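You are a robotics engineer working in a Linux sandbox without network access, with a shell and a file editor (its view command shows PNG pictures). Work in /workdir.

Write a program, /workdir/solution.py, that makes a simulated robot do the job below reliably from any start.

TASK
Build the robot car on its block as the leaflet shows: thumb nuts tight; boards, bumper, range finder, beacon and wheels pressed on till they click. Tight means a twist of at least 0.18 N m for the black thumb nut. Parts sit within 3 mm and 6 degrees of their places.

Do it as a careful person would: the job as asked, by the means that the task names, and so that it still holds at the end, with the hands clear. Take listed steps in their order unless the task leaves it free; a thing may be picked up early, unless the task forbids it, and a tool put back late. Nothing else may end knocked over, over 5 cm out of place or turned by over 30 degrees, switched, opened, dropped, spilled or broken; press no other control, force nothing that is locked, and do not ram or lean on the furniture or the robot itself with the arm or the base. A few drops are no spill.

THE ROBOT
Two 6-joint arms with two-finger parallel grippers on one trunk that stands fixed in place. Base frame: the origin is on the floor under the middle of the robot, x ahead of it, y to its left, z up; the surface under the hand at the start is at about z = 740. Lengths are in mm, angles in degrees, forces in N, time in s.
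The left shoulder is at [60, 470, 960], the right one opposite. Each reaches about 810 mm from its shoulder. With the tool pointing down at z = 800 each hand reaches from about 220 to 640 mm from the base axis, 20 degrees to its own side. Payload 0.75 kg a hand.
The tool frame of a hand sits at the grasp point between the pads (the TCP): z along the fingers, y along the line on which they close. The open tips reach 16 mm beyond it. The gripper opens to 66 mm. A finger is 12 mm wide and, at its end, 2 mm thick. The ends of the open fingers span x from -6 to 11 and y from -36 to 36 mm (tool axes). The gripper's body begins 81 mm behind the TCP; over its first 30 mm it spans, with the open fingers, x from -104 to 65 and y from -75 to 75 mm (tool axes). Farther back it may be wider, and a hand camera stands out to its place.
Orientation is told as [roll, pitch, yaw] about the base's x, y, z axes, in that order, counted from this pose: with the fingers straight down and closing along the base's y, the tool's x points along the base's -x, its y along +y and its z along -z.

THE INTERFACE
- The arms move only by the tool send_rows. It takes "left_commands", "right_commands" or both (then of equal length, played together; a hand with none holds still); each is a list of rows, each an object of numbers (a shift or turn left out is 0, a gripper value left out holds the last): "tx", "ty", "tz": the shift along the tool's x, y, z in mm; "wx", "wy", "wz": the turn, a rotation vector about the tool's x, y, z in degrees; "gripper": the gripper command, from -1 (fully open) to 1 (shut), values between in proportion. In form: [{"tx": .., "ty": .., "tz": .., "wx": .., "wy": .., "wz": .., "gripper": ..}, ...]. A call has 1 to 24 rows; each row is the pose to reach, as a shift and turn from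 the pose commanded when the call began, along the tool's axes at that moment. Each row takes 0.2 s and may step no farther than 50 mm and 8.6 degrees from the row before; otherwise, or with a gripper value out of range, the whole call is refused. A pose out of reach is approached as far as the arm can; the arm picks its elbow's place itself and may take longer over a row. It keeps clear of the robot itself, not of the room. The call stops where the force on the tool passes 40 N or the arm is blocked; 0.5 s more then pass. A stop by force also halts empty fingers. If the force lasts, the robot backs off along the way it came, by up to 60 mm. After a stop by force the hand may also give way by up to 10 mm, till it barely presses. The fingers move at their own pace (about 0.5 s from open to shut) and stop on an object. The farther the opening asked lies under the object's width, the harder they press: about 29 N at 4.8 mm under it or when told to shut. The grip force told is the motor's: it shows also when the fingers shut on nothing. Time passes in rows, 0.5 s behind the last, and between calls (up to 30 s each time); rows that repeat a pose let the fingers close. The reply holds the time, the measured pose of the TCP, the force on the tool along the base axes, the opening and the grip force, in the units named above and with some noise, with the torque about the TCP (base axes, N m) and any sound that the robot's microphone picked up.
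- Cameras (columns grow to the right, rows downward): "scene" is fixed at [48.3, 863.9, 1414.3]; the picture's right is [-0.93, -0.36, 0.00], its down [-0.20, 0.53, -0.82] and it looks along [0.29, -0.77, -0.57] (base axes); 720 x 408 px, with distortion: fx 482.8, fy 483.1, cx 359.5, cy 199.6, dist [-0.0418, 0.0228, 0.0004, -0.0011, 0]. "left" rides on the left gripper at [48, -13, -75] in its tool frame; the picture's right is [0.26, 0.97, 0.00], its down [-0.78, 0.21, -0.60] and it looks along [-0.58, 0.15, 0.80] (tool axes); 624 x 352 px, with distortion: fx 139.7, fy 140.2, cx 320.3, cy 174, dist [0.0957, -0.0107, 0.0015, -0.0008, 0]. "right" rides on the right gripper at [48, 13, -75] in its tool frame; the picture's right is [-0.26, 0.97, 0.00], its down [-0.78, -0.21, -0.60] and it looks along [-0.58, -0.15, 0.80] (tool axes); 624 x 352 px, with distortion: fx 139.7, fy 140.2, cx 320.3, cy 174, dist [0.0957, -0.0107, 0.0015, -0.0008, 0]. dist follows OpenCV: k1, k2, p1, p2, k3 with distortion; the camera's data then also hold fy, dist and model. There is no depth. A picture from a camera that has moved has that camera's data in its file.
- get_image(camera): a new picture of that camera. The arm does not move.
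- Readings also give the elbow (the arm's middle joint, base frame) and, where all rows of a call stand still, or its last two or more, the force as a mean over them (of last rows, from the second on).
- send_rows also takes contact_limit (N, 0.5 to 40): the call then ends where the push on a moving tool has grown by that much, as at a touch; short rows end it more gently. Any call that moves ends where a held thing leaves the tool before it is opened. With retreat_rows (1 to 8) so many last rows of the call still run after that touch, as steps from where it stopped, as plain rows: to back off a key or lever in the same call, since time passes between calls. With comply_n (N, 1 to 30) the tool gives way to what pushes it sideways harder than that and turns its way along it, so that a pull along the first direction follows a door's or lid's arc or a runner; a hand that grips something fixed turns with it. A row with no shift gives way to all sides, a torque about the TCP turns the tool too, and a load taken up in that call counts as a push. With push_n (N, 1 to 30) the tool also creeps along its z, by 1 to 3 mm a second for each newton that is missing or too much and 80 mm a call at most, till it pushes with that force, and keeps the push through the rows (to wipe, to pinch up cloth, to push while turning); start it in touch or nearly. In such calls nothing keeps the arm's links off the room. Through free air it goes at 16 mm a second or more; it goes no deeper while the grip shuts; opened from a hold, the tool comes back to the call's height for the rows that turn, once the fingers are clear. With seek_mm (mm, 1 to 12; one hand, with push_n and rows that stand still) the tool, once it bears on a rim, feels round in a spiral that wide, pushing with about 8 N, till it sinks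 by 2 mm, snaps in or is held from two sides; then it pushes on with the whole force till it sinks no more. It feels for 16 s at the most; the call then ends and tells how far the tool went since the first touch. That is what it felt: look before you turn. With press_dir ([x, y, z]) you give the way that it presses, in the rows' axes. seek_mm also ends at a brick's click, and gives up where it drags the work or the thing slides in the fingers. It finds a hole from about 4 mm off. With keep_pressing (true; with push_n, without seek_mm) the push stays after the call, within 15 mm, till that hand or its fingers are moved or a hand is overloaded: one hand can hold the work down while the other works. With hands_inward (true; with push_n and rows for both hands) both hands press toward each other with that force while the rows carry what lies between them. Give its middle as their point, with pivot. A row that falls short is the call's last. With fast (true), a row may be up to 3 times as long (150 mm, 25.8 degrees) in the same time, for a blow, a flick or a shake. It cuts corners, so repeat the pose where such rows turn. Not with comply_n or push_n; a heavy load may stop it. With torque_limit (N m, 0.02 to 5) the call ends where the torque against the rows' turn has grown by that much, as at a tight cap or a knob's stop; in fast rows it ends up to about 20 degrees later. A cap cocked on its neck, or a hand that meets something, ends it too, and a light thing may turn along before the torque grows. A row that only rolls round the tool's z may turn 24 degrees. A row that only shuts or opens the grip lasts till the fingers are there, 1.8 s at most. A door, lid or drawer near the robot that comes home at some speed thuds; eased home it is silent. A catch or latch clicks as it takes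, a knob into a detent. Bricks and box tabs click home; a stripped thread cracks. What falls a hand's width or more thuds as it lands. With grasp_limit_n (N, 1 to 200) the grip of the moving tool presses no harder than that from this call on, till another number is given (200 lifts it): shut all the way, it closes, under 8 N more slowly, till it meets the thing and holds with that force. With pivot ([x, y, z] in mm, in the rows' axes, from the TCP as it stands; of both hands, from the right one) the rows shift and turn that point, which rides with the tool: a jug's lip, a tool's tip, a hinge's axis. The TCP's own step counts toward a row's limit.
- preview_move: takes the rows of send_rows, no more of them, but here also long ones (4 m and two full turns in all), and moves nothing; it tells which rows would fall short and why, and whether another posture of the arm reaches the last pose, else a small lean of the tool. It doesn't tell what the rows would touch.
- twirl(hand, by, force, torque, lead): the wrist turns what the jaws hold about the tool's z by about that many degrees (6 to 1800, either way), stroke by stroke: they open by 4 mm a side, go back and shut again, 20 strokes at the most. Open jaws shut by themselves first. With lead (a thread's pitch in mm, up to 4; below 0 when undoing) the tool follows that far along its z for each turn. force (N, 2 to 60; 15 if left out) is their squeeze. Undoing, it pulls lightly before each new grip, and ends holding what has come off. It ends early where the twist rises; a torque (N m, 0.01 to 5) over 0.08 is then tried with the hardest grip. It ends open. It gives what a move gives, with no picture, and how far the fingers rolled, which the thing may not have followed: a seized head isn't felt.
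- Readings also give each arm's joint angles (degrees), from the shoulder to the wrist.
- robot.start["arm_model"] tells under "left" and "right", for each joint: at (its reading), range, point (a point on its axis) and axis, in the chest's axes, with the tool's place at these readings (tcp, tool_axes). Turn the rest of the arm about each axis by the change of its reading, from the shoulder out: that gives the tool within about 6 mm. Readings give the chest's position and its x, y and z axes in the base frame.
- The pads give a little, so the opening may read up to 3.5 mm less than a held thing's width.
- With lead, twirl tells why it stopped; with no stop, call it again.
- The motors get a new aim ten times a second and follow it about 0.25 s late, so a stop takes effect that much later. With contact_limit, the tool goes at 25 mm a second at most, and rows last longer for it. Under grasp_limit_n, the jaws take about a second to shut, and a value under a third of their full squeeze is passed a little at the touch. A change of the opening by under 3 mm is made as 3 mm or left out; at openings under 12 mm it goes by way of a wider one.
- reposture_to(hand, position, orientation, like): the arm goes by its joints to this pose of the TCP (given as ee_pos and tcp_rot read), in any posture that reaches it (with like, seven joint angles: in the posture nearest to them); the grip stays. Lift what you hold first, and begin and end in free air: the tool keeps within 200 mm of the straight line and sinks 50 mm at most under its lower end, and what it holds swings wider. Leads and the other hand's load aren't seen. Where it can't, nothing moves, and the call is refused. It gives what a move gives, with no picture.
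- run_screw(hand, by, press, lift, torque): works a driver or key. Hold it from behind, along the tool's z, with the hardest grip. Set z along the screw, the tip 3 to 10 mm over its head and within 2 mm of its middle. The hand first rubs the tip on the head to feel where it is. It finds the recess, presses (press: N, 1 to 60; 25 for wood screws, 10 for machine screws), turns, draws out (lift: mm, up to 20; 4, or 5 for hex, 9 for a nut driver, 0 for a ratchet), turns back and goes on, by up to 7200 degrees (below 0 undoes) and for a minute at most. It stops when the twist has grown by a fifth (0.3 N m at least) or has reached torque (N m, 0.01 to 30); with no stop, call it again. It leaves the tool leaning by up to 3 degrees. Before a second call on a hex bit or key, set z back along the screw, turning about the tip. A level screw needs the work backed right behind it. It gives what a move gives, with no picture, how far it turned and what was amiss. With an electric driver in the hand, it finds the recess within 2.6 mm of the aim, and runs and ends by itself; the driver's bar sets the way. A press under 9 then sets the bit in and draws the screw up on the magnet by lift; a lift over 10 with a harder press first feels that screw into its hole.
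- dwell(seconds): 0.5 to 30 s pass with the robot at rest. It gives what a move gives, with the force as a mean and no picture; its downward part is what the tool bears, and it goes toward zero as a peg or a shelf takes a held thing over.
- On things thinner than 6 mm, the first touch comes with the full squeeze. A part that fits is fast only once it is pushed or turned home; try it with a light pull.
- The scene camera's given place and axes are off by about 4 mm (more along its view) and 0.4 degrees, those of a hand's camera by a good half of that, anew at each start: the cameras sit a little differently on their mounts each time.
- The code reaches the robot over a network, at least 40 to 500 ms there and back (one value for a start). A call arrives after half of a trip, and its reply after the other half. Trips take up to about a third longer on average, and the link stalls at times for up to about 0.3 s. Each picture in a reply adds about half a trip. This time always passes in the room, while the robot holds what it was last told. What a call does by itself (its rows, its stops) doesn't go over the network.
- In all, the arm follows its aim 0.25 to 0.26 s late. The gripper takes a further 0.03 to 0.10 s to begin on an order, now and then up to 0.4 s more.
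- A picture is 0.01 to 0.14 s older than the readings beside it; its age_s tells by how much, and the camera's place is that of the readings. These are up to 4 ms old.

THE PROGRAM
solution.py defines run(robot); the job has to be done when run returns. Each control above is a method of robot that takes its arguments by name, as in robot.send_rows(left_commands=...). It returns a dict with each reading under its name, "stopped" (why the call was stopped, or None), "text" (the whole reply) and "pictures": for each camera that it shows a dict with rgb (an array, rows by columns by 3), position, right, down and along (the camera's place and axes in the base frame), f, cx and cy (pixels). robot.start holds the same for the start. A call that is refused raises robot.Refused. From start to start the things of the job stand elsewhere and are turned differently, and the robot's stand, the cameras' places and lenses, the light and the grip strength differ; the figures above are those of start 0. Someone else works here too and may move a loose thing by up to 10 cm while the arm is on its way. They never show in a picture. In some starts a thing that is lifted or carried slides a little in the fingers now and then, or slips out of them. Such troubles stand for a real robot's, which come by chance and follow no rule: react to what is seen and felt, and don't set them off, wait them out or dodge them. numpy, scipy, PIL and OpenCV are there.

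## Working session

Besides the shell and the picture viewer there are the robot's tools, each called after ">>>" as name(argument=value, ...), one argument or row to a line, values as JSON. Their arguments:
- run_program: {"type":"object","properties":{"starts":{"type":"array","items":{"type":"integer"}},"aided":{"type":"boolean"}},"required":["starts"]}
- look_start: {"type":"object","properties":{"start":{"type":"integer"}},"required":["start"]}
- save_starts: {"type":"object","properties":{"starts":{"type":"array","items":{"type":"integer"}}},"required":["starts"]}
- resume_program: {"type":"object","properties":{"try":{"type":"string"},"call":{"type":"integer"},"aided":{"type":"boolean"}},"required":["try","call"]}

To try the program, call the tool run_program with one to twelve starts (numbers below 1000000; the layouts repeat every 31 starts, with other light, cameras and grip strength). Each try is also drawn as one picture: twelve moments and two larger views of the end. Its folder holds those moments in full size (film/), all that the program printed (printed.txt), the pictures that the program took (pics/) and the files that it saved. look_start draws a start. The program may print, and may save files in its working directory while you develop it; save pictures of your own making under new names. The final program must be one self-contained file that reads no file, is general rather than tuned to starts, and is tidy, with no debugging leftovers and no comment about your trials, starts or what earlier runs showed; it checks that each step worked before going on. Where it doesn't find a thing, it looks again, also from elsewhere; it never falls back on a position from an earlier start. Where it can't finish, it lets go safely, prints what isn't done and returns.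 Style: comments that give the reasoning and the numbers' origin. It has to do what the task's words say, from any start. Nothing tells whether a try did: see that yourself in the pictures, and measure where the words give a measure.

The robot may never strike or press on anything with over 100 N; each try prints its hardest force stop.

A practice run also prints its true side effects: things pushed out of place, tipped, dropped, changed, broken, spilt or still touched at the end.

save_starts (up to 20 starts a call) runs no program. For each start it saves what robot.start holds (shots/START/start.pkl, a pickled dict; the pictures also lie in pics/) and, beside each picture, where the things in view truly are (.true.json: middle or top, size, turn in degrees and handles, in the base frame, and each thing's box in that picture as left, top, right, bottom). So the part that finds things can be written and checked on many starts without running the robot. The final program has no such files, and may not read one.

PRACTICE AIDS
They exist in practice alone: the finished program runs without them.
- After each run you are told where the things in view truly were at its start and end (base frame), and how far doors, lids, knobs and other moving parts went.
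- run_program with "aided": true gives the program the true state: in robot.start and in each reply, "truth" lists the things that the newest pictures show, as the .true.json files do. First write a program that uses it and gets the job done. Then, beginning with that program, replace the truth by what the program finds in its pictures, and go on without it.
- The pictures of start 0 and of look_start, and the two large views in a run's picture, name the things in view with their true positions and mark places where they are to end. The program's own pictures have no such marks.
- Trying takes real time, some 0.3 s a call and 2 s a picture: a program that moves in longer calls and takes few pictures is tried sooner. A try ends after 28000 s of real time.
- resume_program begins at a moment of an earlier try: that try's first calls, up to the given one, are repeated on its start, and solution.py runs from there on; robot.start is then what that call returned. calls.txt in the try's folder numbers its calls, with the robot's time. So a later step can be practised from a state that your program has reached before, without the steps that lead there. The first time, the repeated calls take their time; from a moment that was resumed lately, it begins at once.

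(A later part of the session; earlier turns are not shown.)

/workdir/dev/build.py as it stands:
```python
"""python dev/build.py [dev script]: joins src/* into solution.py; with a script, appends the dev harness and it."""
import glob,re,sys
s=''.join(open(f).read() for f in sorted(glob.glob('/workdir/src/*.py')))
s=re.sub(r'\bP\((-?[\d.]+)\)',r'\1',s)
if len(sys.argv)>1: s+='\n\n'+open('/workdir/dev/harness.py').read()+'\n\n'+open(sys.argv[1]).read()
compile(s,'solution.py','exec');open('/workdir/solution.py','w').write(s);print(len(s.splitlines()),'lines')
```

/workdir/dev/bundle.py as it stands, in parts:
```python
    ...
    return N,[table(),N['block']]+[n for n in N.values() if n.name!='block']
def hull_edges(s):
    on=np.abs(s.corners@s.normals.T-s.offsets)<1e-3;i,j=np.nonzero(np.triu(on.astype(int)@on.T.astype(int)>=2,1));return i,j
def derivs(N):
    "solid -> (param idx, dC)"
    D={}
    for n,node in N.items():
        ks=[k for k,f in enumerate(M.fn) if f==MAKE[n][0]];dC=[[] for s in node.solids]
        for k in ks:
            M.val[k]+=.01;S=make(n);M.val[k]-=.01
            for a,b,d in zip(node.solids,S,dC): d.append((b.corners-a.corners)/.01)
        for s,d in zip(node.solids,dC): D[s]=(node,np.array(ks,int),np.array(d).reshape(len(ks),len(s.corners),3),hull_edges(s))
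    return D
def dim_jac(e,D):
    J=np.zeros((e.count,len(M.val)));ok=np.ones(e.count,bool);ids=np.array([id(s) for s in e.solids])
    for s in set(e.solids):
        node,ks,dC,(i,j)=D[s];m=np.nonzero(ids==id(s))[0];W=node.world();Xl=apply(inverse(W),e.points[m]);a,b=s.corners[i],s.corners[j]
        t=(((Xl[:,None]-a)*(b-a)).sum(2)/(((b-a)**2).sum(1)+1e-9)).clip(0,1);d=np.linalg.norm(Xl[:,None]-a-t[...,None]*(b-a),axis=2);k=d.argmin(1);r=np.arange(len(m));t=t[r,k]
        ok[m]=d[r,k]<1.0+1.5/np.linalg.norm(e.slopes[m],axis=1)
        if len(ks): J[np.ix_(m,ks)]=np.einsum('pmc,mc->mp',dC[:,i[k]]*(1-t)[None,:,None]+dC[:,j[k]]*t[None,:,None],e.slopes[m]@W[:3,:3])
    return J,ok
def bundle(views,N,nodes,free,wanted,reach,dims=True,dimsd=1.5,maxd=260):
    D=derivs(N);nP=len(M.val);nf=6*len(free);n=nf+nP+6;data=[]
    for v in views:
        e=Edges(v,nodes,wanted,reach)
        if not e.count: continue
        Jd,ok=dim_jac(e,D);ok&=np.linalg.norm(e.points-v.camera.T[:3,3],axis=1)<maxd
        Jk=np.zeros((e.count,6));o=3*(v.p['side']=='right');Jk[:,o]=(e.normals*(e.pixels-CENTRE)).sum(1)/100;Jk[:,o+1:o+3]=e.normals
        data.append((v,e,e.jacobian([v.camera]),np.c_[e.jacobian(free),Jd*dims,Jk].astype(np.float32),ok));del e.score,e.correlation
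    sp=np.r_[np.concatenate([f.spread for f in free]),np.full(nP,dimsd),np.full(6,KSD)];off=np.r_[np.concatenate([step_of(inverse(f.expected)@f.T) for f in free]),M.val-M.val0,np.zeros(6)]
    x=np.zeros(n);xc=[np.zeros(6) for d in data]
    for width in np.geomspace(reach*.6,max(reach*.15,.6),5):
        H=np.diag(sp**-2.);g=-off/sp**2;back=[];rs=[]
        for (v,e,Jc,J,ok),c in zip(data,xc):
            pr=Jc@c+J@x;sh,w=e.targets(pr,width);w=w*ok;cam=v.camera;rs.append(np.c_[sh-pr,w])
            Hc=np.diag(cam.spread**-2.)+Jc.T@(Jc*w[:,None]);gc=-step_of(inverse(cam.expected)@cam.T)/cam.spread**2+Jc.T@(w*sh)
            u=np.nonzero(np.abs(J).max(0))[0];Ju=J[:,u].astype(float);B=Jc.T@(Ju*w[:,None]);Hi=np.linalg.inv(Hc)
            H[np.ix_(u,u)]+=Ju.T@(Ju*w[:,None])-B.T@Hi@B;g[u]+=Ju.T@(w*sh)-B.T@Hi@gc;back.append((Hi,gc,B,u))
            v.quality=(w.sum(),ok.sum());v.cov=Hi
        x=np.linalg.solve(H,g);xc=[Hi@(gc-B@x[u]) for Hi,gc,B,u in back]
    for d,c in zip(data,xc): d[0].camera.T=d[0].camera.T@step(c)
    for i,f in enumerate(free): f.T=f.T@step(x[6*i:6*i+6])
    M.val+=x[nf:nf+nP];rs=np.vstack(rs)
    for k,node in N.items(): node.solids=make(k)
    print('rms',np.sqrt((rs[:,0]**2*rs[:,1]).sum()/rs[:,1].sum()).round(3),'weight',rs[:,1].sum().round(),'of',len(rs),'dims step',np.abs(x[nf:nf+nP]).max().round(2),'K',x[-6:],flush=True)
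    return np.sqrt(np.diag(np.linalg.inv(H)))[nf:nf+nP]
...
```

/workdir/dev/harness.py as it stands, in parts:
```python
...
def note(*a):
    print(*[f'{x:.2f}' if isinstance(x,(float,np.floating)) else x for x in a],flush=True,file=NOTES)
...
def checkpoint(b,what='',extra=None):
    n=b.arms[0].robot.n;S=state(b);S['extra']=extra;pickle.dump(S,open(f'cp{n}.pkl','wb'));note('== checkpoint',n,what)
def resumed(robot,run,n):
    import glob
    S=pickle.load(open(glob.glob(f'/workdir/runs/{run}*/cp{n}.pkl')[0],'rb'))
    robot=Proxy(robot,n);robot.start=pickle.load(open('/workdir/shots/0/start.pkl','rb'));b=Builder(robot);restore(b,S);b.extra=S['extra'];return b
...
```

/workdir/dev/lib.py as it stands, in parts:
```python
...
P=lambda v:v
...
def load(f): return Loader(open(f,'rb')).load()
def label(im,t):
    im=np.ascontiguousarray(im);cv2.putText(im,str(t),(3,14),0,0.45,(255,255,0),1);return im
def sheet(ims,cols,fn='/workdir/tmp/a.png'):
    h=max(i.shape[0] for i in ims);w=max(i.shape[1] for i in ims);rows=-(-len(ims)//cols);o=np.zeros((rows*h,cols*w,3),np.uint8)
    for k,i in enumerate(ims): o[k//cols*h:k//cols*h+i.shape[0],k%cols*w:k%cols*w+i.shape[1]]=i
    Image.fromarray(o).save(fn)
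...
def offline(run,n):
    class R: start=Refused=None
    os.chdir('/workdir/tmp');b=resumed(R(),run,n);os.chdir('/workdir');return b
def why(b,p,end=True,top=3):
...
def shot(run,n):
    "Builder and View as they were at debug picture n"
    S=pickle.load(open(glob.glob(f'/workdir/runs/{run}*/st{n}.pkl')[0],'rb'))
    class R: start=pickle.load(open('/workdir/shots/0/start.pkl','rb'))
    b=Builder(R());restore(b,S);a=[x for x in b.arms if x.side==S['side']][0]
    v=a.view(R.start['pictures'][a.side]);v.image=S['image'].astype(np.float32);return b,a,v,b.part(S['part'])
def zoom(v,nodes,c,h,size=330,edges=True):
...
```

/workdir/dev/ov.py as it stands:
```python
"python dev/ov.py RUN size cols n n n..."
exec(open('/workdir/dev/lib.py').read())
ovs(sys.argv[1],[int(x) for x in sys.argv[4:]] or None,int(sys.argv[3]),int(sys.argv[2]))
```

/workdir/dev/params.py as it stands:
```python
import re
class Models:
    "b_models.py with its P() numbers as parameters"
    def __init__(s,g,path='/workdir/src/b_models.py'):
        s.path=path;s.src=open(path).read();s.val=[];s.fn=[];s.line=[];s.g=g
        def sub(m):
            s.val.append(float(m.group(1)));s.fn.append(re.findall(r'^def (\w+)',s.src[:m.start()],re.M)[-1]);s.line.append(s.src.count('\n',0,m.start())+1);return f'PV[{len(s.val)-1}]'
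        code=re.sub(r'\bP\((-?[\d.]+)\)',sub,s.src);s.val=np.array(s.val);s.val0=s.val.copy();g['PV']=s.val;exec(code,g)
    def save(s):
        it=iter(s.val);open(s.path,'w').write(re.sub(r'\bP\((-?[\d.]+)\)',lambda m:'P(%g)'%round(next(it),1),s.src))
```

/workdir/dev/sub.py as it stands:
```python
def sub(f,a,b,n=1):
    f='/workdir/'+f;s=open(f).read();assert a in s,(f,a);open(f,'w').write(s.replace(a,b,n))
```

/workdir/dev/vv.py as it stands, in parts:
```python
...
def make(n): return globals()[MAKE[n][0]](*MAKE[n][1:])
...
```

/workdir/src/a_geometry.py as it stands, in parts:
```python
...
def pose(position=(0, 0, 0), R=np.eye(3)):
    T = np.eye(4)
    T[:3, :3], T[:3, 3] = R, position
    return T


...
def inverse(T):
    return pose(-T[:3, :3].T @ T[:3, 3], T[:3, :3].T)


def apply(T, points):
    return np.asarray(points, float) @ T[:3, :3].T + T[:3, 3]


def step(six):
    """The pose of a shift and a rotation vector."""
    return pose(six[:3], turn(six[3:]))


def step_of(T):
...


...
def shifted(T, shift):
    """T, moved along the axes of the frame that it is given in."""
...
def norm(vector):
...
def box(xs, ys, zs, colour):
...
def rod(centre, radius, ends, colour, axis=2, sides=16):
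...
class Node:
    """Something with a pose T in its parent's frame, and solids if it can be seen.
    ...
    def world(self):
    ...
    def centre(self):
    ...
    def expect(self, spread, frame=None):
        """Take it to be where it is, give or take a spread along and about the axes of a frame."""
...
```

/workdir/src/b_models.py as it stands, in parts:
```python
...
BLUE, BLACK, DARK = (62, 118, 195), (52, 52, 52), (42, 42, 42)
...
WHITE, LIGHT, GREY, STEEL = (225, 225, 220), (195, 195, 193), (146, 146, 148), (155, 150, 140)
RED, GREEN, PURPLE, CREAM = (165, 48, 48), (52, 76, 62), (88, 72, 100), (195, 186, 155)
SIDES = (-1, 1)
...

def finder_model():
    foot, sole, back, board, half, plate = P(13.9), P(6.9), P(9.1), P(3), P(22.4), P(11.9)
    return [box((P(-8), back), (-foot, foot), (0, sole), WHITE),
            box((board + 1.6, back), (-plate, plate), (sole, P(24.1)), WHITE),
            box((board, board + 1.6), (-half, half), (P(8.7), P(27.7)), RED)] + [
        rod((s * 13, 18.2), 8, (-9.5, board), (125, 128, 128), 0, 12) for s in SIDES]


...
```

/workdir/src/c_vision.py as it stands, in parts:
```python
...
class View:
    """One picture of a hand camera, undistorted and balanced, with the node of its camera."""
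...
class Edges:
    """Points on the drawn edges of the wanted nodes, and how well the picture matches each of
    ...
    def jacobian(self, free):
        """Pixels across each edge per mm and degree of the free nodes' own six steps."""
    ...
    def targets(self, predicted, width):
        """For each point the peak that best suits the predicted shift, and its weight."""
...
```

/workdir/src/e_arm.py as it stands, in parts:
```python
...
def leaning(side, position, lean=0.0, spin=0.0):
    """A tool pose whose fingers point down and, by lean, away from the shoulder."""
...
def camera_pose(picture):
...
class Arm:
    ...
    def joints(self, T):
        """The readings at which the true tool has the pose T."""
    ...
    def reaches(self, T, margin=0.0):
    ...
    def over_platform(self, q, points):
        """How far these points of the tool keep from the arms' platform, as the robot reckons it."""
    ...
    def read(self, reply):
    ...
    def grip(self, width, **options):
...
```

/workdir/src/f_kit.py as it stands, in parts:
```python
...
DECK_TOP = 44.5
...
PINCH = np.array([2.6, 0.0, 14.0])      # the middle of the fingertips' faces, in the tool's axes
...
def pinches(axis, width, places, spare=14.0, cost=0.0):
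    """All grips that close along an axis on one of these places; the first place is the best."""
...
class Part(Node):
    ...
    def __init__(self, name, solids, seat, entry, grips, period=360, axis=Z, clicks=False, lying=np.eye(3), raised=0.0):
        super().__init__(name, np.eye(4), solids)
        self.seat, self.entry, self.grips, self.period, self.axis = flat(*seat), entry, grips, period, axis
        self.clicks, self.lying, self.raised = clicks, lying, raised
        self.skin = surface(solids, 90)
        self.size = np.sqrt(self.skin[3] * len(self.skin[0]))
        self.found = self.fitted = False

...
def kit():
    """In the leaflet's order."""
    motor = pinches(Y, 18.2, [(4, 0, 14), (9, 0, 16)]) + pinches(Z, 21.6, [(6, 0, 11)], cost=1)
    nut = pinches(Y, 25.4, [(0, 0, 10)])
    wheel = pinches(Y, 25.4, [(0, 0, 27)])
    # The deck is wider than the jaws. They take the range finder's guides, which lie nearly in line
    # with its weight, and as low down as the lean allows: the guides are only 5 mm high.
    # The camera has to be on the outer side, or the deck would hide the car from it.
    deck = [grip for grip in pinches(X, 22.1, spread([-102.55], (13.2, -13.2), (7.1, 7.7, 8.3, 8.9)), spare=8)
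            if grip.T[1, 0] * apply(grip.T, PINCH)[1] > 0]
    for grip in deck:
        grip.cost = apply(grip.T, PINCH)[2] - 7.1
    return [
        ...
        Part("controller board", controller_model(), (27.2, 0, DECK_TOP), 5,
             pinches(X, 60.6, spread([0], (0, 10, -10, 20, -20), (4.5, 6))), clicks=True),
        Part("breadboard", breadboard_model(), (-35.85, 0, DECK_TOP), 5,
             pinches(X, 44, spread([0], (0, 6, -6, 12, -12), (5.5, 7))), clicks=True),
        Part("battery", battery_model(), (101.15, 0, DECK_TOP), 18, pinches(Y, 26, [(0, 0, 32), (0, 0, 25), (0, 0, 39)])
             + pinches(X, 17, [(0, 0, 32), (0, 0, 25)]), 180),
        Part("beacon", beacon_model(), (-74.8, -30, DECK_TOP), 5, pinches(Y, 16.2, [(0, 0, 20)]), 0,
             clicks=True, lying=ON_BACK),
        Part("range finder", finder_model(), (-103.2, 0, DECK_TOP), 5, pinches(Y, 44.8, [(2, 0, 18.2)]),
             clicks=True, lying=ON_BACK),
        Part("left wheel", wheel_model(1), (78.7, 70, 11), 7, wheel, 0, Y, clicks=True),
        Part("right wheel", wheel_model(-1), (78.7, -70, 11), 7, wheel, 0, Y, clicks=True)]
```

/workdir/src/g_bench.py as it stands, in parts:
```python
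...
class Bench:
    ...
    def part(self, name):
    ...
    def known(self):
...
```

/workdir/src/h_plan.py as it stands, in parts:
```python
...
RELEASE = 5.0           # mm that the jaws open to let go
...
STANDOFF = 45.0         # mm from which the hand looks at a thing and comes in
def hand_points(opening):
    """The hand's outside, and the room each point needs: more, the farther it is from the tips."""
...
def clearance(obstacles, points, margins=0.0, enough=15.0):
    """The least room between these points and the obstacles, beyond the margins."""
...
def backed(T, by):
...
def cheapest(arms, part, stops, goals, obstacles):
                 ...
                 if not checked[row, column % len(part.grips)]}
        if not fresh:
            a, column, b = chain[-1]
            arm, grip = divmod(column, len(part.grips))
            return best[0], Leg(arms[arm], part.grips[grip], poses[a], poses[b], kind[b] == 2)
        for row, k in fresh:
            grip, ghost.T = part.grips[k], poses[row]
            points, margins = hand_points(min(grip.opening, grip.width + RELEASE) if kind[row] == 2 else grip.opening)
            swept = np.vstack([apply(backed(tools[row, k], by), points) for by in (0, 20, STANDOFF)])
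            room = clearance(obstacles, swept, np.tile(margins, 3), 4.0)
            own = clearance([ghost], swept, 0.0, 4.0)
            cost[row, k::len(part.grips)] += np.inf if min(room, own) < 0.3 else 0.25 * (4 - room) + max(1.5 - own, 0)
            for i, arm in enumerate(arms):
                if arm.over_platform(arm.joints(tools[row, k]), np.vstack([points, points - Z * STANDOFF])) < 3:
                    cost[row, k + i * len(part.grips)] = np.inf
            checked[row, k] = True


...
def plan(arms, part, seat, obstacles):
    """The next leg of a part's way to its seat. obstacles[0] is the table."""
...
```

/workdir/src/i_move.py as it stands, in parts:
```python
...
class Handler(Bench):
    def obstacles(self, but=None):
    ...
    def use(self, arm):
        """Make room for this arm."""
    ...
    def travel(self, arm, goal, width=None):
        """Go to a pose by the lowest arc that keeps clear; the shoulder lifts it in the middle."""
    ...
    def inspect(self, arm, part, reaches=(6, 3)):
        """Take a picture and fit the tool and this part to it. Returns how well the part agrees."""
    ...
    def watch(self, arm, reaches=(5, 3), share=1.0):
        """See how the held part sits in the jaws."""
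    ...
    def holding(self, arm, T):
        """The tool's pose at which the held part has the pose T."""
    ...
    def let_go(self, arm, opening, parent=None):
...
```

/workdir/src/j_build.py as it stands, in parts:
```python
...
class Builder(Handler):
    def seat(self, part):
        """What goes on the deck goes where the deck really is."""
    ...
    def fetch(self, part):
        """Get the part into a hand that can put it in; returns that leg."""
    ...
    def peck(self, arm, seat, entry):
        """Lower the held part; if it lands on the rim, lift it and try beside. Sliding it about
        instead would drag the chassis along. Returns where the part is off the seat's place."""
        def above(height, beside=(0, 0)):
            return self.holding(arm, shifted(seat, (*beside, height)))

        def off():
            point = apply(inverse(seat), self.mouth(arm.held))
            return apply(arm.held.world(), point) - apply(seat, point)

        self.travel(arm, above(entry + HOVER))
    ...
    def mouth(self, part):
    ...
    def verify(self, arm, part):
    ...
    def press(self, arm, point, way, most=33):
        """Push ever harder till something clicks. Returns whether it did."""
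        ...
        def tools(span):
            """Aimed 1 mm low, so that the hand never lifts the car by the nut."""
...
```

View /workdir/tmp/a.png

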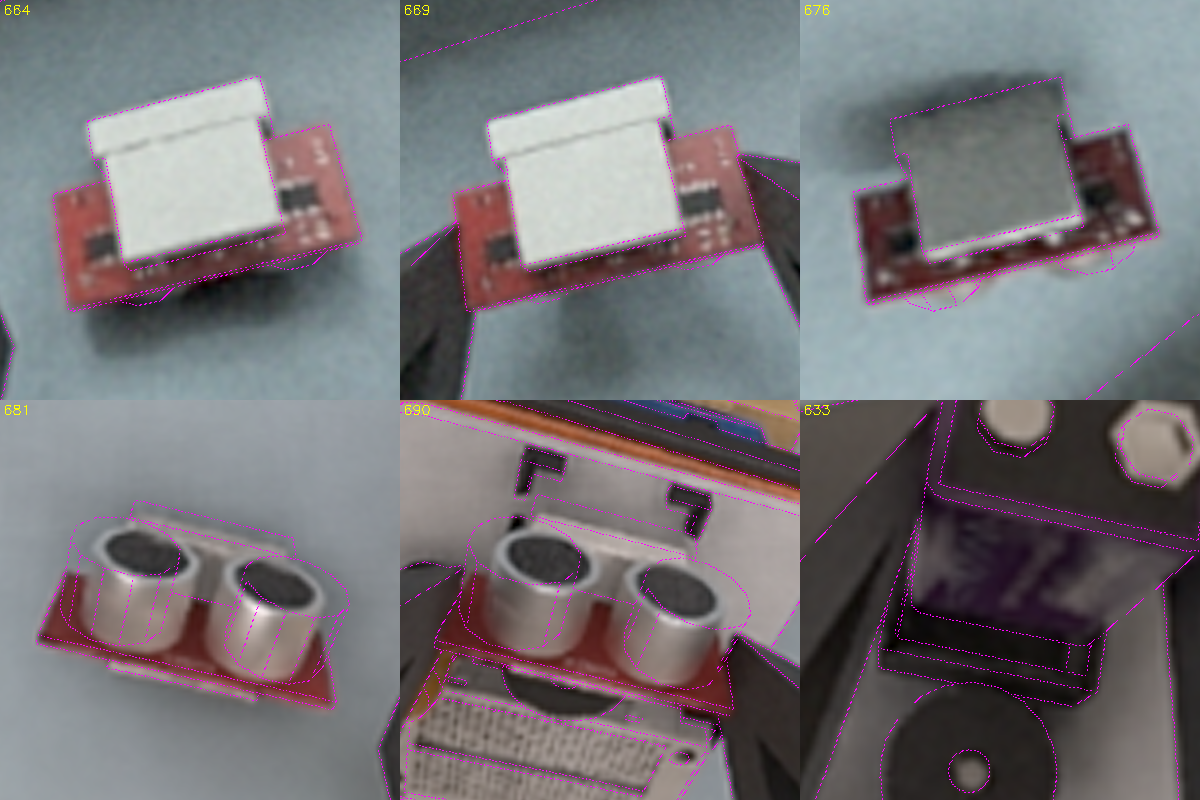

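```bash
cd /workdir && cat > dev/dims.py <<'E'
"fit P() dims of one model function to debug pictures; the part's pose is free in each picture"
exec(open('/workdir/dev/lib.py').read())
exec(open('/workdir/dev/params.py').read())
src=open('/workdir/dev/bundle.py').read();exec(src[src.index('def hull_edges'):src.index('def derivs')]);exec(src[src.index('def dim_jac'):src.index('def bundle')])
M=Models(globals())
def dims(items,fn,make,reaches=(8,5,3,3),spread=(1.5,1.5,1.5,2,2,2),sd=2):
    "items: (view, nodes, node)"
    ks=[k for k,f in enumerate(M.fn) if f==fn]
    for v,nodes,n in items: n.expect(spread,pose(n.centre()))
    for reach in reaches:
        base=make();dC=[[] for s in base]
        for k in ks:
            M.val[k]+=.01;S=make();M.val[k]-=.01
            for a,c,d in zip(base,S,dC): d.append((c.corners-a.corners)/.01)
        data=[]
        for v,nodes,n in items:
            n.solids=base;D={s:(n,np.array(ks),np.array(d),hull_edges(s)) for s,d in zip(base,dC)}
            e=Edges(v,nodes,[n],reach);Jd,ok=dim_jac(e,D);data.append((e,e.jacobian([n]),Jd[:,ks],ok,n))
        N=6*len(data)+len(ks);x=np.zeros(N)
        for width in np.geomspace(reach*.6,.6,6):
            H=block_diag(*[np.linalg.inv(d[4].covariance) for d in data],np.eye(len(ks))/sd**2)
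            g=-H@np.r_[np.concatenate([step_of(inverse(d[4].expected)@d[4].T) for d in data]),(M.val-M.val0)[ks]];q=[]
            for i,(e,Jp,Jd,ok,n) in enumerate(data):
                J=np.zeros((e.count,N));J[:,6*i:6*i+6]=Jp;J[:,-len(ks):]=Jd;sh,w=e.targets(J@x,width);w=w*ok;H+=J.T@(J*w[:,None]);g+=J.T@(w*sh);q.append(w.mean())
            x=np.linalg.solve(H,g)
        for i,d in enumerate(data): d[4].T=d[4].T@step(x[6*i:6*i+6])
        M.val[ks]+=x[-len(ks):]
    for v,nodes,n in items: n.solids=make()
    print('agree',np.array(q));print('was',M.val0[ks]);print('now',M.val[ks]);print('sd ',np.sqrt(np.diag(np.linalg.inv(H)))[-len(ks):])
E
python - <<'E'
exec(open('/workdir/dev/sub.py').read())
sub('src/b_models.py','''    return [box((P(-8), back), (-foot, foot), (0, sole), WHITE),
            box((board + 1.6, back), (-plate, plate), (sole, P(24.1)), WHITE),
            box((board, board + 1.6), (-half, half), (P(8.7), P(27.7)), RED)] + [
        rod((s * 13, 18.2), 8, (-9.5, board), (125, 128, 128), 0, 12) for s in SIDES]''','''    eye, level, radius, mesh, front = P(9.8), P(18.2), P(7), P(5.3), P(-9.5)
    return [box((P(-6.5), back), (-foot, foot), (0, sole), WHITE),
            box((board + 1.6, back), (-plate, plate), (sole, P(24.1)), WHITE),
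            box((board, board + 1.6), (-half, half), (P(8.7), P(27.7)), (130, 48, 46))] + [
        solid for s in SIDES for solid in (rod((s * eye, level), radius, (front, board), (175, 175, 172), 0, 12),
                                           rod((s * eye, level), mesh, (front - 0.05, front), BLACK, 0, 12))]''')
exec(open('/workdir/dev/dims.py').read())
it=[];ns=(662,664,669,672,676,679,681,686,688,690)
for n in ns:
    b,a,v,p=shot('039',n);it.append((v,b.known()+a.fingers,p))
dims(it,'finder_model',finder_model)
sheet([label(zoom(v,nodes,p.centre(),32,330),n) for (v,nodes,p),n in zip(it,ns) if n in(664,672,676,679,681,690)],3)
for v,nodes,p in it: print(step_of(inverse(p.expected)@p.T))
np.save('/workdir/tmp/pv.npy',M.val)
E
```

```text
agree [0.31 0.36 0.47 0.42 0.53 0.52 0.46 0.39 0.41 0.37]
was [13.9  6.9  9.1  3.  22.4 11.9  9.8 18.2  7.   5.3 -9.5 -6.5 24.1  8.7 27.7]
now [13.9   6.06  9.39  3.6  22.23 11.95  9.65 18.52  7.42  5.76 -8.7  -8.74 23.3   8.77 26.94]
sd  [0.18 0.33 0.54 0.5  0.14 0.11 0.1  0.3  0.1  0.15 0.5  0.51 0.27 0.27 0.25]
[-0.66  0.09 -0.09  0.08  0.58  0.04]
[-0.68  0.11 -0.09  0.19  0.9  -0.11]
[ 0.25 -0.15  0.44 -0.03 -0.85  0.54]
[ 0.22  0.07  0.53  0.51 -1.06 -0.3 ]
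[-0.37  0.04  0.81  0.08  0.21  0.13]
[-0.17  0.04  0.59  0.37 -0.98  0.44]
[ 0.17 -0.09  0.21  0.04 -0.92 -0.06]
[ 1.08 -0.13  0.23 -0.41 -2.75 -0.18]
[ 1.34  0.43 -0.25  0.22 -2.38  0.01]
[ 0.89  0.02  0.15 -0.49 -2.64 -0.37]
```

View /workdir/tmp/a.png

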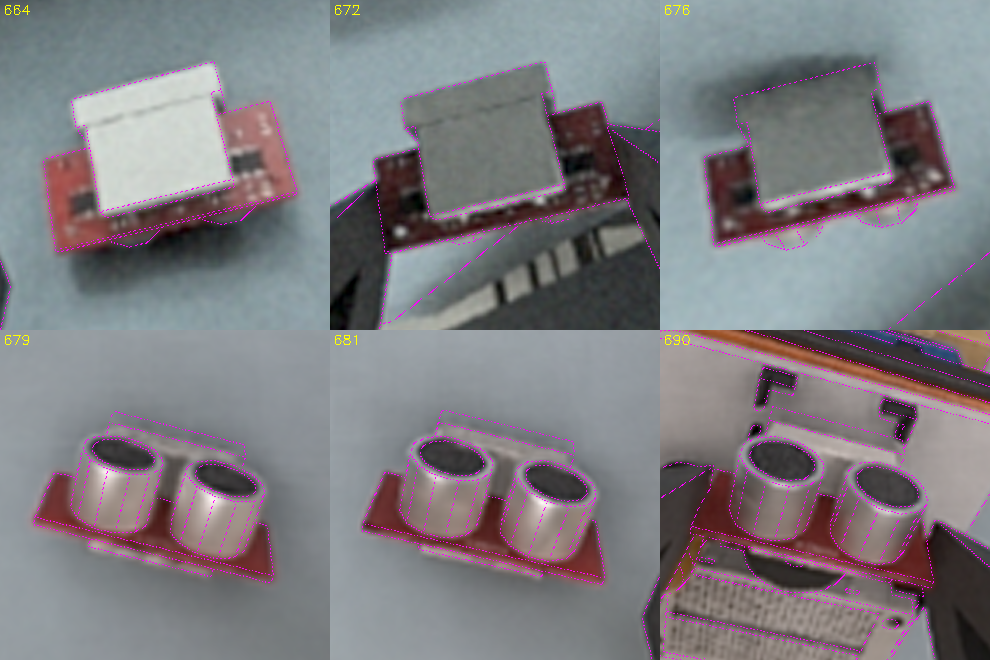

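```bash
cd /workdir && python - <<'E'
exec(open('/workdir/dev/lib.py').read());exec(open('/workdir/dev/params.py').read())
M=Models(globals());M.val[:]=np.load('/workdir/tmp/pv.npy');M.save()
E
cp runs/039_start0/st676.pkl runs/039_start0/cp676.pkl
cat > tmp/x8.py <<'E'
def run(robot):
    b=resumed(robot,'039',676);p=b.part('range finder');c=p.centre();note(c)
    for arm in b.arms:
        b.use(arm)
        for spin in range(-150,151,50):
            for lean,off in ((0,(-75,0,42)),(25,(-75,0,55)),(10,(-40,0,50))):
                R=leaning(arm.side,c,lean,spin)[:3,:3];T=pose(c-R@off,R)
                if arm.reaches(T,3) and clearance(b.obstacles(),apply(T,hand_points(66)[0]))>8 and arm.over_platform(arm.joints(T),hand_points(66)[0])>8:
                    b.travel(arm,T,66);p.expect((.7,.7,.3,.2,.2,1),pose(p.centre()));b.inspect(arm,p);break
E
python dev/build.py tmp/x8.py
```

```text
1878 lines
```

>>> resume_program(
  try="039_start0",
  call=676,
)

```text
start 0: the program ran to its end; ended at 1740 s after 23 calls; force stops 0; side effects: none; picture: runs/040_start0/film.png
truly, at the start (base frame, mm): drive motor middle [639.0, 153.0, 751.0], turned 177.0 degrees; drive motor middle [642.0, -96.0, 751.0], turned 15.0 degrees; motor clamp middle [462.0, 391.0, 749.0], turned 33.0 degrees; cell pack middle [495.0, 210.0, 755.0], turned -124.0 degrees; short spacer middle [257.0, 252.0, 746.0], turned 70.0 degrees; long spacer middle [313.0, 29.0, 760.0], turned 120.0 degrees; car deck middle [513.0, -357.0, 771.0], turned -94.0 degrees; purple battery middle [457.0, 310.0, 763.0], turned -150.0 degrees; kit wheel middle [622.0, 246.0, 773.0], turned 86.0 degrees; kit wheel middle [579.0, -195.0, 773.0], turned 79.0 degrees; driver board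 middle [492.0, 471.0, 755.0], turned -84.0 degrees; bumper middle [604.0, 332.0, 750.0], turned 68.0 degrees; black thumb nut middle [251.0, -74.0, 747.0], turned -42.0 degrees; black thumb nut middle [498.0, -39.0, 747.0], turned 72.0 degrees; kit breadboard middle [478.0, -126.0, 745.0], turned -87.0 degrees; controller board middle [468.0, -232.0, 750.0], turned -30.0 degrees
truly, at the end (base frame, mm): drive motor middle [569.0, 95.0, 795.0], turned 14.0 degrees; motor clamp middle [586.0, 49.0, 809.0], turned -90.0 degrees; cell pack middle [517.0, 50.0, 799.0], turned 90.0 degrees; long spacer middle [436.0, 49.0, 804.0], turned 128.0 degrees; car deck middle [511.0, 50.0, 834.0], turned -90.0 degrees; purple battery middle [595.0, 48.0, 853.0], turned -90.0 degrees; kit wheel middle [622.0, 246.0, 773.0], turned 86.0 degrees; kit wheel middle [579.0, -195.0, 773.0], turned 79.0 degrees; driver board middle [470.0, 49.0, 799.0], turned -90.0 degrees; bumper middle [407.0, 49.0, 794.0], turned -91.0 degrees; black thumb nut middle [586.0, 49.0, 834.0], turned -60.0 degrees; black thumb nut middle [436.0, 49.0, 835.0], turned 35.0 degrees; kit breadboard middle [475.0, 49.0, 832.0], turned -90.0 degrees; controller board middle [538.0, 49.0, 837.0], turned -90.0 degrees; range finder middle [300.0, -15.0, 754.0], turned -150.0 degrees; beacon middle [436.0, 19.0, 844.0], turned -82.0 degrees
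```

```bash
cd /workdir && python - <<'E'
exec(open('/workdir/dev/dims.py').read())
it=[];ns=sorted(int(f.split('st')[-1][:-4]) for f in glob.glob('runs/040*/st*.pkl'));print(ns)
for n in ns:
    b,a,v,p=shot('040',n);it.append((v,b.known()+a.fingers,p))
for n in (662,664,669,672,676,679,681,686,690):
    b,a,v,p=shot('039',n);it.append((v,b.known()+a.fingers,p))
dims(it,'finder_model',finder_model,spread=(1,1,1,.7,.7,1))
sheet([label(zoom(v,nodes,p.centre(),28,300,),n) for (v,nodes,p),n in zip(it,ns)],4)
np.save('/workdir/tmp/pv.npy',M.val)
E
```

```text
[678, 680, 682, 684, 686, 688, 692, 695, 697, 699]
agree [0.14 0.49 0.46 0.28 0.49 0.48 0.26 0.47 0.14 0.16 0.31 0.35 0.44 0.37 0.55 0.49 0.43 0.35 0.31]
was [13.9  6.1  9.4  3.6 22.2 11.9  9.6 18.5  7.4  5.8 -8.7 -8.7 23.3  8.8 26.9]
now [13.84  6.26  9.52  3.46 22.22 11.93  9.65 18.63  7.26  5.53 -8.92 -8.73 23.15  8.82 26.91]
sd  [0.18 0.36 0.31 0.28 0.1  0.1  0.09 0.24 0.09 0.16 0.28 0.33 0.19 0.23 0.19]
```

View /workdir/tmp/a.png

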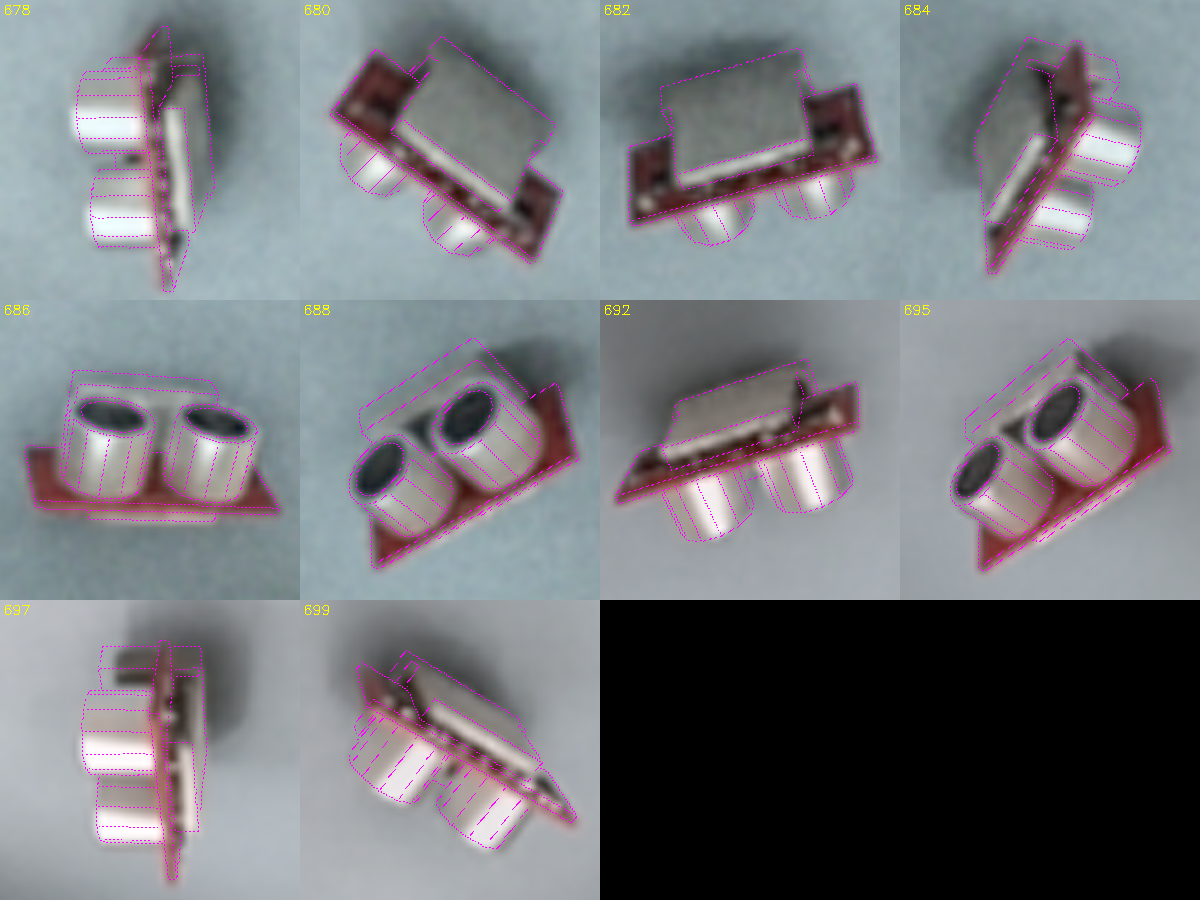

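```bash
cd /workdir && python - <<'E'
exec(open('/workdir/dev/lib.py').read());exec(open('/workdir/dev/params.py').read());exec(open('/workdir/dev/sub.py').read())
M=Models(globals());M.val[:]=np.load('/workdir/tmp/pv.npy');M.save()
sub('src/b_models.py','box((P(-8.7), back)','box((back - 16, back)')
sub('src/f_kit.py','(-103.2, 0, DECK_TOP)','(-104.05, 0, DECK_TOP)')
E
python - <<'E'
exec(open('/workdir/dev/lib.py').read())
b=offline('039',659);p=b.part('battery');p.T,p.parent=p.seat,b.chassis
for n in('left wheel','right wheel'):
    p=b.part(n)
    for r in (27,29):
        p.grips=pinches(Y,25.4,[(0,0,r)]);why(b,p,True,4)
    why(b,p,False,2)
E
grep -n "wheel" runs/006_start10/* -l 2>/dev/null | head -3; ls runs/006_start10 | grep -i wheel; ls runs/005_start1 | grep -i wheel
```

```text
  left wheel end right 0 
  left wheel end left 169 [2.4 own lean18 up0 [ 0.  0. 27.] c1.8] [2.4 own lean18 up1 [ 0.  0. 27.] c1.7] [2.1 deck lean18 up1 [ 0.  0. 27.] c3.0] [2.1 deck lean24 up0 [ 0.  0. 27.] c1.0]
  left wheel end right 0 
  left wheel end left 169 [2.4 own lean24 up0 [ 0.  0. 29.] c1.0] [2.4 own lean18 up0 [ 0.  0. 29.] c1.8] [2.4 own lean18 up1 [ 0.  0. 29.] c1.7] [2.3 controller board lean24 up1 [ 0.  0. 29.] c1.2]
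  left wheel start right 0 
  left wheel start left 139 [4.0 battery lean60 up0 [ 0.  0. 29.] c3.0] [4.0 battery lean36 up0 [ 0.  0. 29.] c2.1]
  right wheel end right 68 [-3.1 controller board lean42 up0 [ 0.  0. 27.] c3.1] [-3.2 controller board lean36 up0 [ 0.  0. 27.] c3.1] [-5.5 controller board lean42 up0 [ 0.  0. 27.] c2.2] [-5.6 controller board lean48 up0 [ 0.  0. 27.] c2.5]
  right wheel end left 0 
  right wheel end right 68 [-1.8 controller board lean36 up0 [ 0.  0. 29.] c3.0] [-3.2 controller board lean42 up0 [ 0.  0. 29.] c3.2] [-4.7 breadboard lean48 up0 [ 0.  0. 29.] c2.5] [-4.8 breadboard lean42 up0 [ 0.  0. 29.] c2.2]
  right wheel end left 0 
  right wheel start right 225 [4.0 battery lean60 up0 [ 0.  0. 29.] c2.3] [4.0 battery lean54 up0 [ 0.  0. 29.] c1.9]
  right wheel start left 0 
runs/006_start10/beacon17_0.pkl
runs/006_start10/beacon17_1.pkl
runs/006_start10/beacon17_2.pkl
kitwheel8_0.pkl
kitwheel8_1.pkl
kitwheel8_2.pkl
kitwheel8_3.pkl
kitwheel8_4.pkl
kitwheel8_5.pkl
kitwheel9_0.pkl
kitwheel9_1.pkl
kitwheel9_2.pkl
kitwheel9_3.pkl
kitwheel9_4.pkl
kitwheel9_5.pkl
kitwheel8_0.pkl
kitwheel8_1.pkl
kitwheel8_2.pkl
kitwheel8_3.pkl
kitwheel9_0.pkl
kitwheel9_1.pkl
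kitwheel9_2.pkl
kitwheel9_3.pkl
```

```bash
cd /workdir && python - <<'E'
exec(open('/workdir/dev/lib.py').read())
ims=[]
for k in ['kitwheel8_0','kitwheel8_1','kitwheel8_2','kitwheel8_3','kitwheel8_4','kitwheel8_5','kitwheel9_1','kitwheel9_3']:
    p=pickle.load(open(f'runs/006_start10/{k}.pkl','rb'));v=View(p,Node('c',camera_pose(p)))
    t=[x for x in json.load(open('shots/10/pics/000_scene.true.json'))['things'] if 'wheel' in x['name']]
    c=min((np.array(x['centre']) for x in t),key=lambda c:norm(c-v.camera.T[:3,3]))
    ims.append(label(zoom(v,[],c,48,300,False),k))
sheet(ims,4)
E
```

```text
(no output)
```

View /workdir/tmp/a.png

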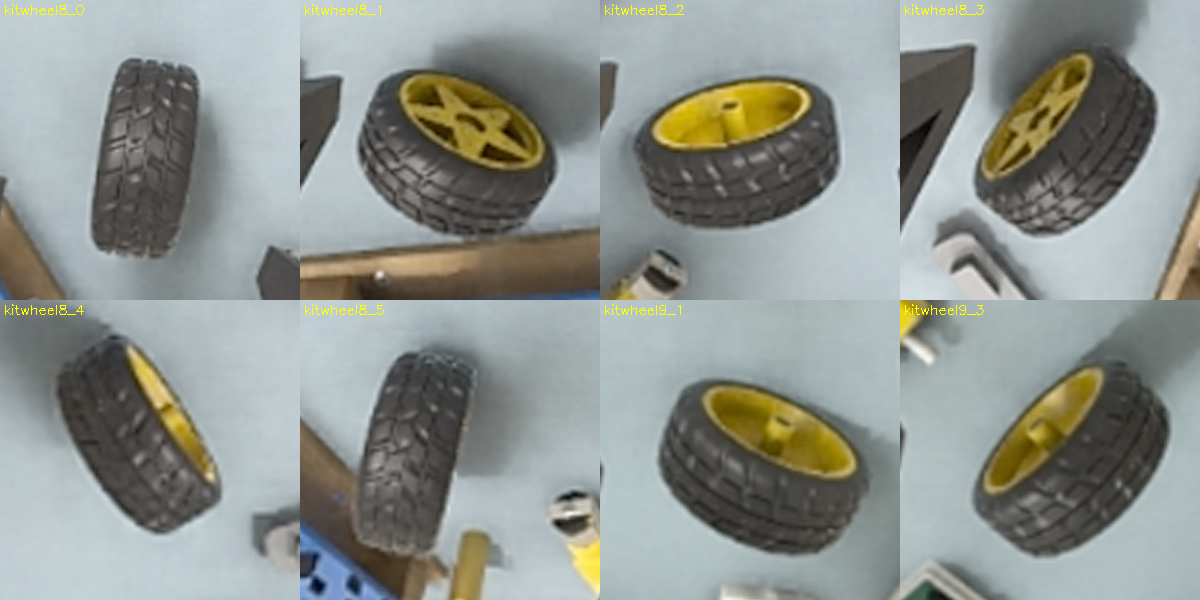

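```bash
cd /workdir && python - <<'E'
exec(open('/workdir/dev/sub.py').read())
sub('src/f_kit.py','wheel = pinches(Y, 25.4, [(0, 0, 27)])','wheel = pinches(Y, 25.4, [(0, 0, 27), (0, 0, 29.5)])')
sub('src/f_kit.py','''        self.clicks, self.lying, self.raised = clicks, lying, raised
''','''        self.clicks, self.lying, self.raised = clicks, lying, raised
        self.out = axis if axis[2] else axis * np.sign(seat[1])      # the way in which it would come off
''')
sub('src/j_build.py','''        def above(height, beside=(0, 0)):
            return self.holding(arm, shifted(seat, (*beside, height)))

        def off():
            point = apply(inverse(seat), self.mouth(arm.held))
            return apply(arm.held.world(), point) - apply(seat, point)
''','''        axes = np.c_[X, np.cross(arm.held.out, X), arm.held.out]

        def above(height, beside=(0, 0)):
            return self.holding(arm, shifted(seat, axes @ (*beside, height)))

        def off():
            point = apply(inverse(seat), self.mouth(arm.held))
            return (apply(arm.held.world(), point) - apply(seat, point)) @ axes
''')
sub('src/h_plan.py','''            swept = np.vstack([apply(backed(tools[row, k], by), points) for by in (0, 20, STANDOFF)])
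''','''            if kind[row] == 2 and not part.axis[2]:
                points, margins = hand_points(grip.width)[0], margins / 2
            swept = np.vstack([apply(backed(tools[row, k], by), points) for by in (0, 20, STANDOFF)])
''')
E
cat > tmp/x9.py <<'E'
def run(robot):
    b=resumed(robot,'039',659);p=b.part('battery');p.found=p.fitted=False
    part=b.part('left wheel');leg=b.fetch(part);arm=leg.arm;checkpoint(b,'held',(leg.arm.side,leg.end))
    off=b.peck(arm,leg.end,part.entry);checkpoint(b,'in',(leg.arm.side,leg.end))
    b.watch(arm);note(step_of(inverse(leg.end)@part.world()))
    b.press(arm,part.centre(),-part.out,17);b.watch(arm);note(step_of(inverse(leg.end)@part.world()))
    b.let_go(leg.arm,leg.grip.width+RELEASE,b.chassis);b.verify(leg.arm,part);checkpoint(b,part.name)
E
python dev/build.py tmp/x9.py; cat > dev/n.sh <<'E'
#!/bin/bash
# notes of the newest (or given) run
d=$(ls -d /workdir/runs/${1}* | tail -1); cut -c1-${2:-170} $d/notes.txt; tail -5 $d/printed.txt 2>/dev/null | cut -c1-200
E
chmod +x dev/n.sh
```

```text
1881 lines
```

>>> resume_program(
  try="039_start0",
  call=659,
)

```text
start 0: the program crashed; ended at 1642 s after 0 calls; force stops 0; side effects: none; picture: runs/041_start0/film.png
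truly, at the start (base frame, mm): drive motor middle [639.0, 153.0, 751.0], turned 177.0 degrees; drive motor middle [642.0, -96.0, 751.0], turned 15.0 degrees; motor clamp middle [462.0, 391.0, 749.0], turned 33.0 degrees; cell pack middle [495.0, 210.0, 755.0], turned -124.0 degrees; short spacer middle [257.0, 252.0, 746.0], turned 70.0 degrees; long spacer middle [313.0, 29.0, 760.0], turned 120.0 degrees; car deck middle [513.0, -357.0, 771.0], turned -94.0 degrees; purple battery middle [457.0, 310.0, 763.0], turned -150.0 degrees; kit wheel middle [622.0, 246.0, 773.0], turned 86.0 degrees; kit wheel middle [579.0, -195.0, 773.0], turned 79.0 degrees; driver board middle [492.0, 471.0, 755.0], turned -84.0 degrees; bumper middle [604.0, 332.0, 750.0], turned 68.0 degrees; black thumb nut middle [251.0, -74.0, 747.0], turned -42.0 degrees; black thumb nut middle [498.0, -39.0, 747.0], turned 72.0 degrees; kit breadboard middle [478.0, -126.0, 745.0], turned -87.0 degrees; controller board middle [468.0, -232.0, 750.0], turned -30.0 degrees
truly, at the end (base frame, mm): drive motor middle [569.0, 95.0, 795.0], turned 14.0 degrees; drive motor middle [569.0, 4.0, 795.0], turned 159.0 degrees; motor clamp middle [586.0, 49.0, 809.0], turned -90.0 degrees; cell pack middle [517.0, 50.0, 799.0], turned 90.0 degrees; long spacer middle [436.0, 49.0, 804.0], turned 128.0 degrees; car deck middle [511.0, 50.0, 834.0], turned -90.0 degrees; purple battery middle [595.0, 48.0, 853.0], turned -90.0 degrees; kit wheel middle [622.0, 246.0, 773.0], turned 86.0 degrees; kit wheel middle [579.0, -195.0, 773.0], turned 79.0 degrees; driver board middle [470.0, 49.0, 799.0], turned -90.0 degrees; bumper middle [407.0, 49.0, 794.0], turned -91.0 degrees; black thumb nut middle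 [586.0, 49.0, 834.0], turned -60.0 degrees; black thumb nut middle [436.0, 49.0, 835.0], turned 35.0 degrees; kit breadboard middle [475.0, 49.0, 832.0], turned -90.0 degrees; controller board middle [538.0, 49.0, 837.0], turned -90.0 degrees; range finder middle [261.0, -158.0, 749.0], turned 88.0 degrees
Traceback (most recent call last):
  File "solution.py", line 1877, in run
    part=b.part('left wheel');leg=b.fetch(part);arm=leg.arm;checkpoint(b,'held',(leg.arm.side,leg.end))
                                  ~~~~~~~^^^^^^
  File "solution.py", line 1654, in fetch
    raise Failed(f"no grip on the {part.name} has room")
<run_path>.Failed: no grip on the left wheel has room
```

```bash
cd /workdir && dev/n.sh
```

```text
    part=b.part('left wheel');leg=b.fetch(part);arm=leg.arm;checkpoint(b,'held',(leg.arm.side,leg.end))
                                  ~~~~~~~^^^^^^
  File "solution.py", line 1654, in fetch
    raise Failed(f"no grip on the {part.name} has room")
<run_path>.Failed: no grip on the left wheel has room
```

```bash
cd /workdir && python - <<'E'
exec(open('/workdir/dev/sub.py').read())
sub('src/h_plan.py','''            if kind[row] == 2 and not part.axis[2]:
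                points, margins = hand_points(grip.width)[0], margins / 2
''','')
sub('src/h_plan.py','''            room = clearance(obstacles, swept, np.tile(margins, 3), 4.0)
''','''            aside = part.out * (1, 1, 0) * RELEASE * (kind[row] == 2)    # a wheel is let go before it is home
            room = clearance(obstacles, swept + aside, np.tile(margins, 3), 4.0)
''')
E
python - <<'E'
exec(open('/workdir/dev/lib.py').read())
b=offline('039',659);p=b.part('battery');p.T,p.parent=p.seat,b.chassis
for n in('left wheel','right wheel'):
    p=b.part(n);c,leg=plan(b.arms,p,b.seat(p),b.obstacles(p));print(c,leg and (leg.last,apply(leg.grip.T,PINCH),[(T@leg.grip.T)[:3,2] for T in(leg.start,leg.end)],apply(leg.end@leg.grip.T,PINCH)-leg.end[:3,3]))
E
python dev/build.py tmp/x9.py
```

```text
4.375980018709969 (np.True_, array([ 0.,  0., 27.]), [array([ 0.21, -0.02, -0.98]), array([ 0.41,  0.  , -0.91])], array([-15.87,   0.  ,  21.84]))
8.021629139944647 (np.True_, array([ 0.,  0., 27.]), [array([ 0.2 , -0.04, -0.98]), array([ 0.59,  0.  , -0.81])], array([-10.98,   0.  ,  24.67]))
1880 lines
```

>>> resume_program(
  try="039_start0",
  call=659,
)

```text
start 0: the program ran to its end; ended at 1694 s after 26 calls; force stops 0; side effects: none; picture: runs/042_start0/film.png
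truly, at the start (base frame, mm): drive motor middle [639.0, 153.0, 751.0], turned 177.0 degrees; drive motor middle [642.0, -96.0, 751.0], turned 15.0 degrees; motor clamp middle [462.0, 391.0, 749.0], turned 33.0 degrees; cell pack middle [495.0, 210.0, 755.0], turned -124.0 degrees; short spacer middle [257.0, 252.0, 746.0], turned 70.0 degrees; long spacer middle [313.0, 29.0, 760.0], turned 120.0 degrees; car deck middle [513.0, -357.0, 771.0], turned -94.0 degrees; purple battery middle [457.0, 310.0, 763.0], turned -150.0 degrees; kit wheel middle [622.0, 246.0, 773.0], turned 86.0 degrees; kit wheel middle [579.0, -195.0, 773.0], turned 79.0 degrees; driver board middle [492.0, 471.0, 755.0], turned -84.0 degrees; bumper middle [604.0, 332.0, 750.0], turned 68.0 degrees; black thumb nut middle [251.0, -74.0, 747.0], turned -42.0 degrees; black thumb nut middle [498.0, -39.0, 747.0], turned 72.0 degrees; kit breadboard middle [478.0, -126.0, 745.0], turned -87.0 degrees; controller board middle [468.0, -232.0, 750.0], turned -30.0 degrees
truly, at the end (base frame, mm): drive motor middle [570.0, 94.0, 795.0], turned 16.0 degrees; drive motor middle [569.0, 4.0, 795.0], turned 161.0 degrees; motor clamp middle [586.0, 49.0, 809.0], turned -90.0 degrees; cell pack middle [517.0, 50.0, 799.0], turned 90.0 degrees; long spacer middle [437.0, 49.0, 804.0], turned 128.0 degrees; car deck middle [511.0, 50.0, 834.0], turned -90.0 degrees; purple battery middle [595.0, 48.0, 853.0], turned -90.0 degrees; kit wheel middle [591.0, 119.0, 795.0], turned 180.0 degrees; kit wheel middle [579.0, -195.0, 773.0], turned 79.0 degrees; driver board middle [471.0, 49.0, 799.0], turned -90.0 degrees; bumper middle [408.0, 50.0, 794.0], turned -91.0 degrees; black thumb nut middle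 [587.0, 49.0, 834.0], turned -60.0 degrees; black thumb nut middle [437.0, 49.0, 835.0], turned 35.0 degrees; kit breadboard middle [476.0, 49.0, 832.0], turned -90.0 degrees; controller board middle [539.0, 49.0, 837.0], turned -90.0 degrees; range finder middle [261.0, -158.0, 749.0], turned 88.0 degrees
```

```bash
cd /workdir && dev/n.sh
```

```text
leg left wheel left 4.38 True lean [12, 24] [ 0.  0. 27.]
  #662 see 0.75/87 block 0.41 tool [-0.5 0.2 -0.2 0.0 -0.0 -0.1] part [0.7 -0.1 -0.2 0.2 0.0 0.5]
  #664 see 0.71/100 block 0.35 tool [0.1 0.1 0.2 0.0 -0.0 0.0] part [-0.1 0.0 0.2 0.0 0.0 0.1]
gripping left wheel [ 0.78  0.64 -0.  ]
width 25.60 25.40
  #670 see 0.65/96 block 0.37 tool [-0.0 0.1 0.1 -0.0 -0.0 -0.0] part [0.7 0.2 0.1 0.1 -1.2 -0.2]
== checkpoint 670 held
  #672 see 0.75/94 contr 0.36 tool [-0.4 0.3 -0.1 -0.0 -0.0 0.0] part [0.1 0.0 0.1 0.1 -0.3 -0.1]
  #674 see 0.76/94 contr 0.36 tool [-0.1 -0.1 -0.1 -0.0 -0.0 0.0] part [-0.0 0.0 0.0 0.0 0.0 -0.0]
peck [0 0] [1.23 0.61 4.55]
peck [0 0] [0.53 0.24 4.14]
== checkpoint 678 in
  #679 see 0.71/96 contr 0.35 tool [-0.2 0.1 -0.3 -0.0 -0.0 0.0] part [-0.0 0.1 -0.1 0.1 0.1 -0.0]
[ 0.83  4.55 -0.66  0.43  0.14 -0.02]
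press 9 None ['heard: snap'] [4.4, 14.3, -5.8]
  #682 see 0.61/94 contr 0.39 tool [-0.1 -0.1 -0.1 -0.1 -0.0 0.0] part [-0.0 0.3 -0.1 0.1 0.1 -0.4]
[ 0.27 -1.69  0.5  -2.01  1.99  1.1 ]
  #685 see 0.72/87 contr 0.41 tool [0.3 -0.1 -0.1 0.0 0.0 0.0] part [0.7 0.3 -0.7 1.0 -0.4 -1.6]
placed left wheel 0.72 [  0.85  -1.38   0.36  -0.81 -34.44  -0.79]
== checkpoint 685 left wheel
```

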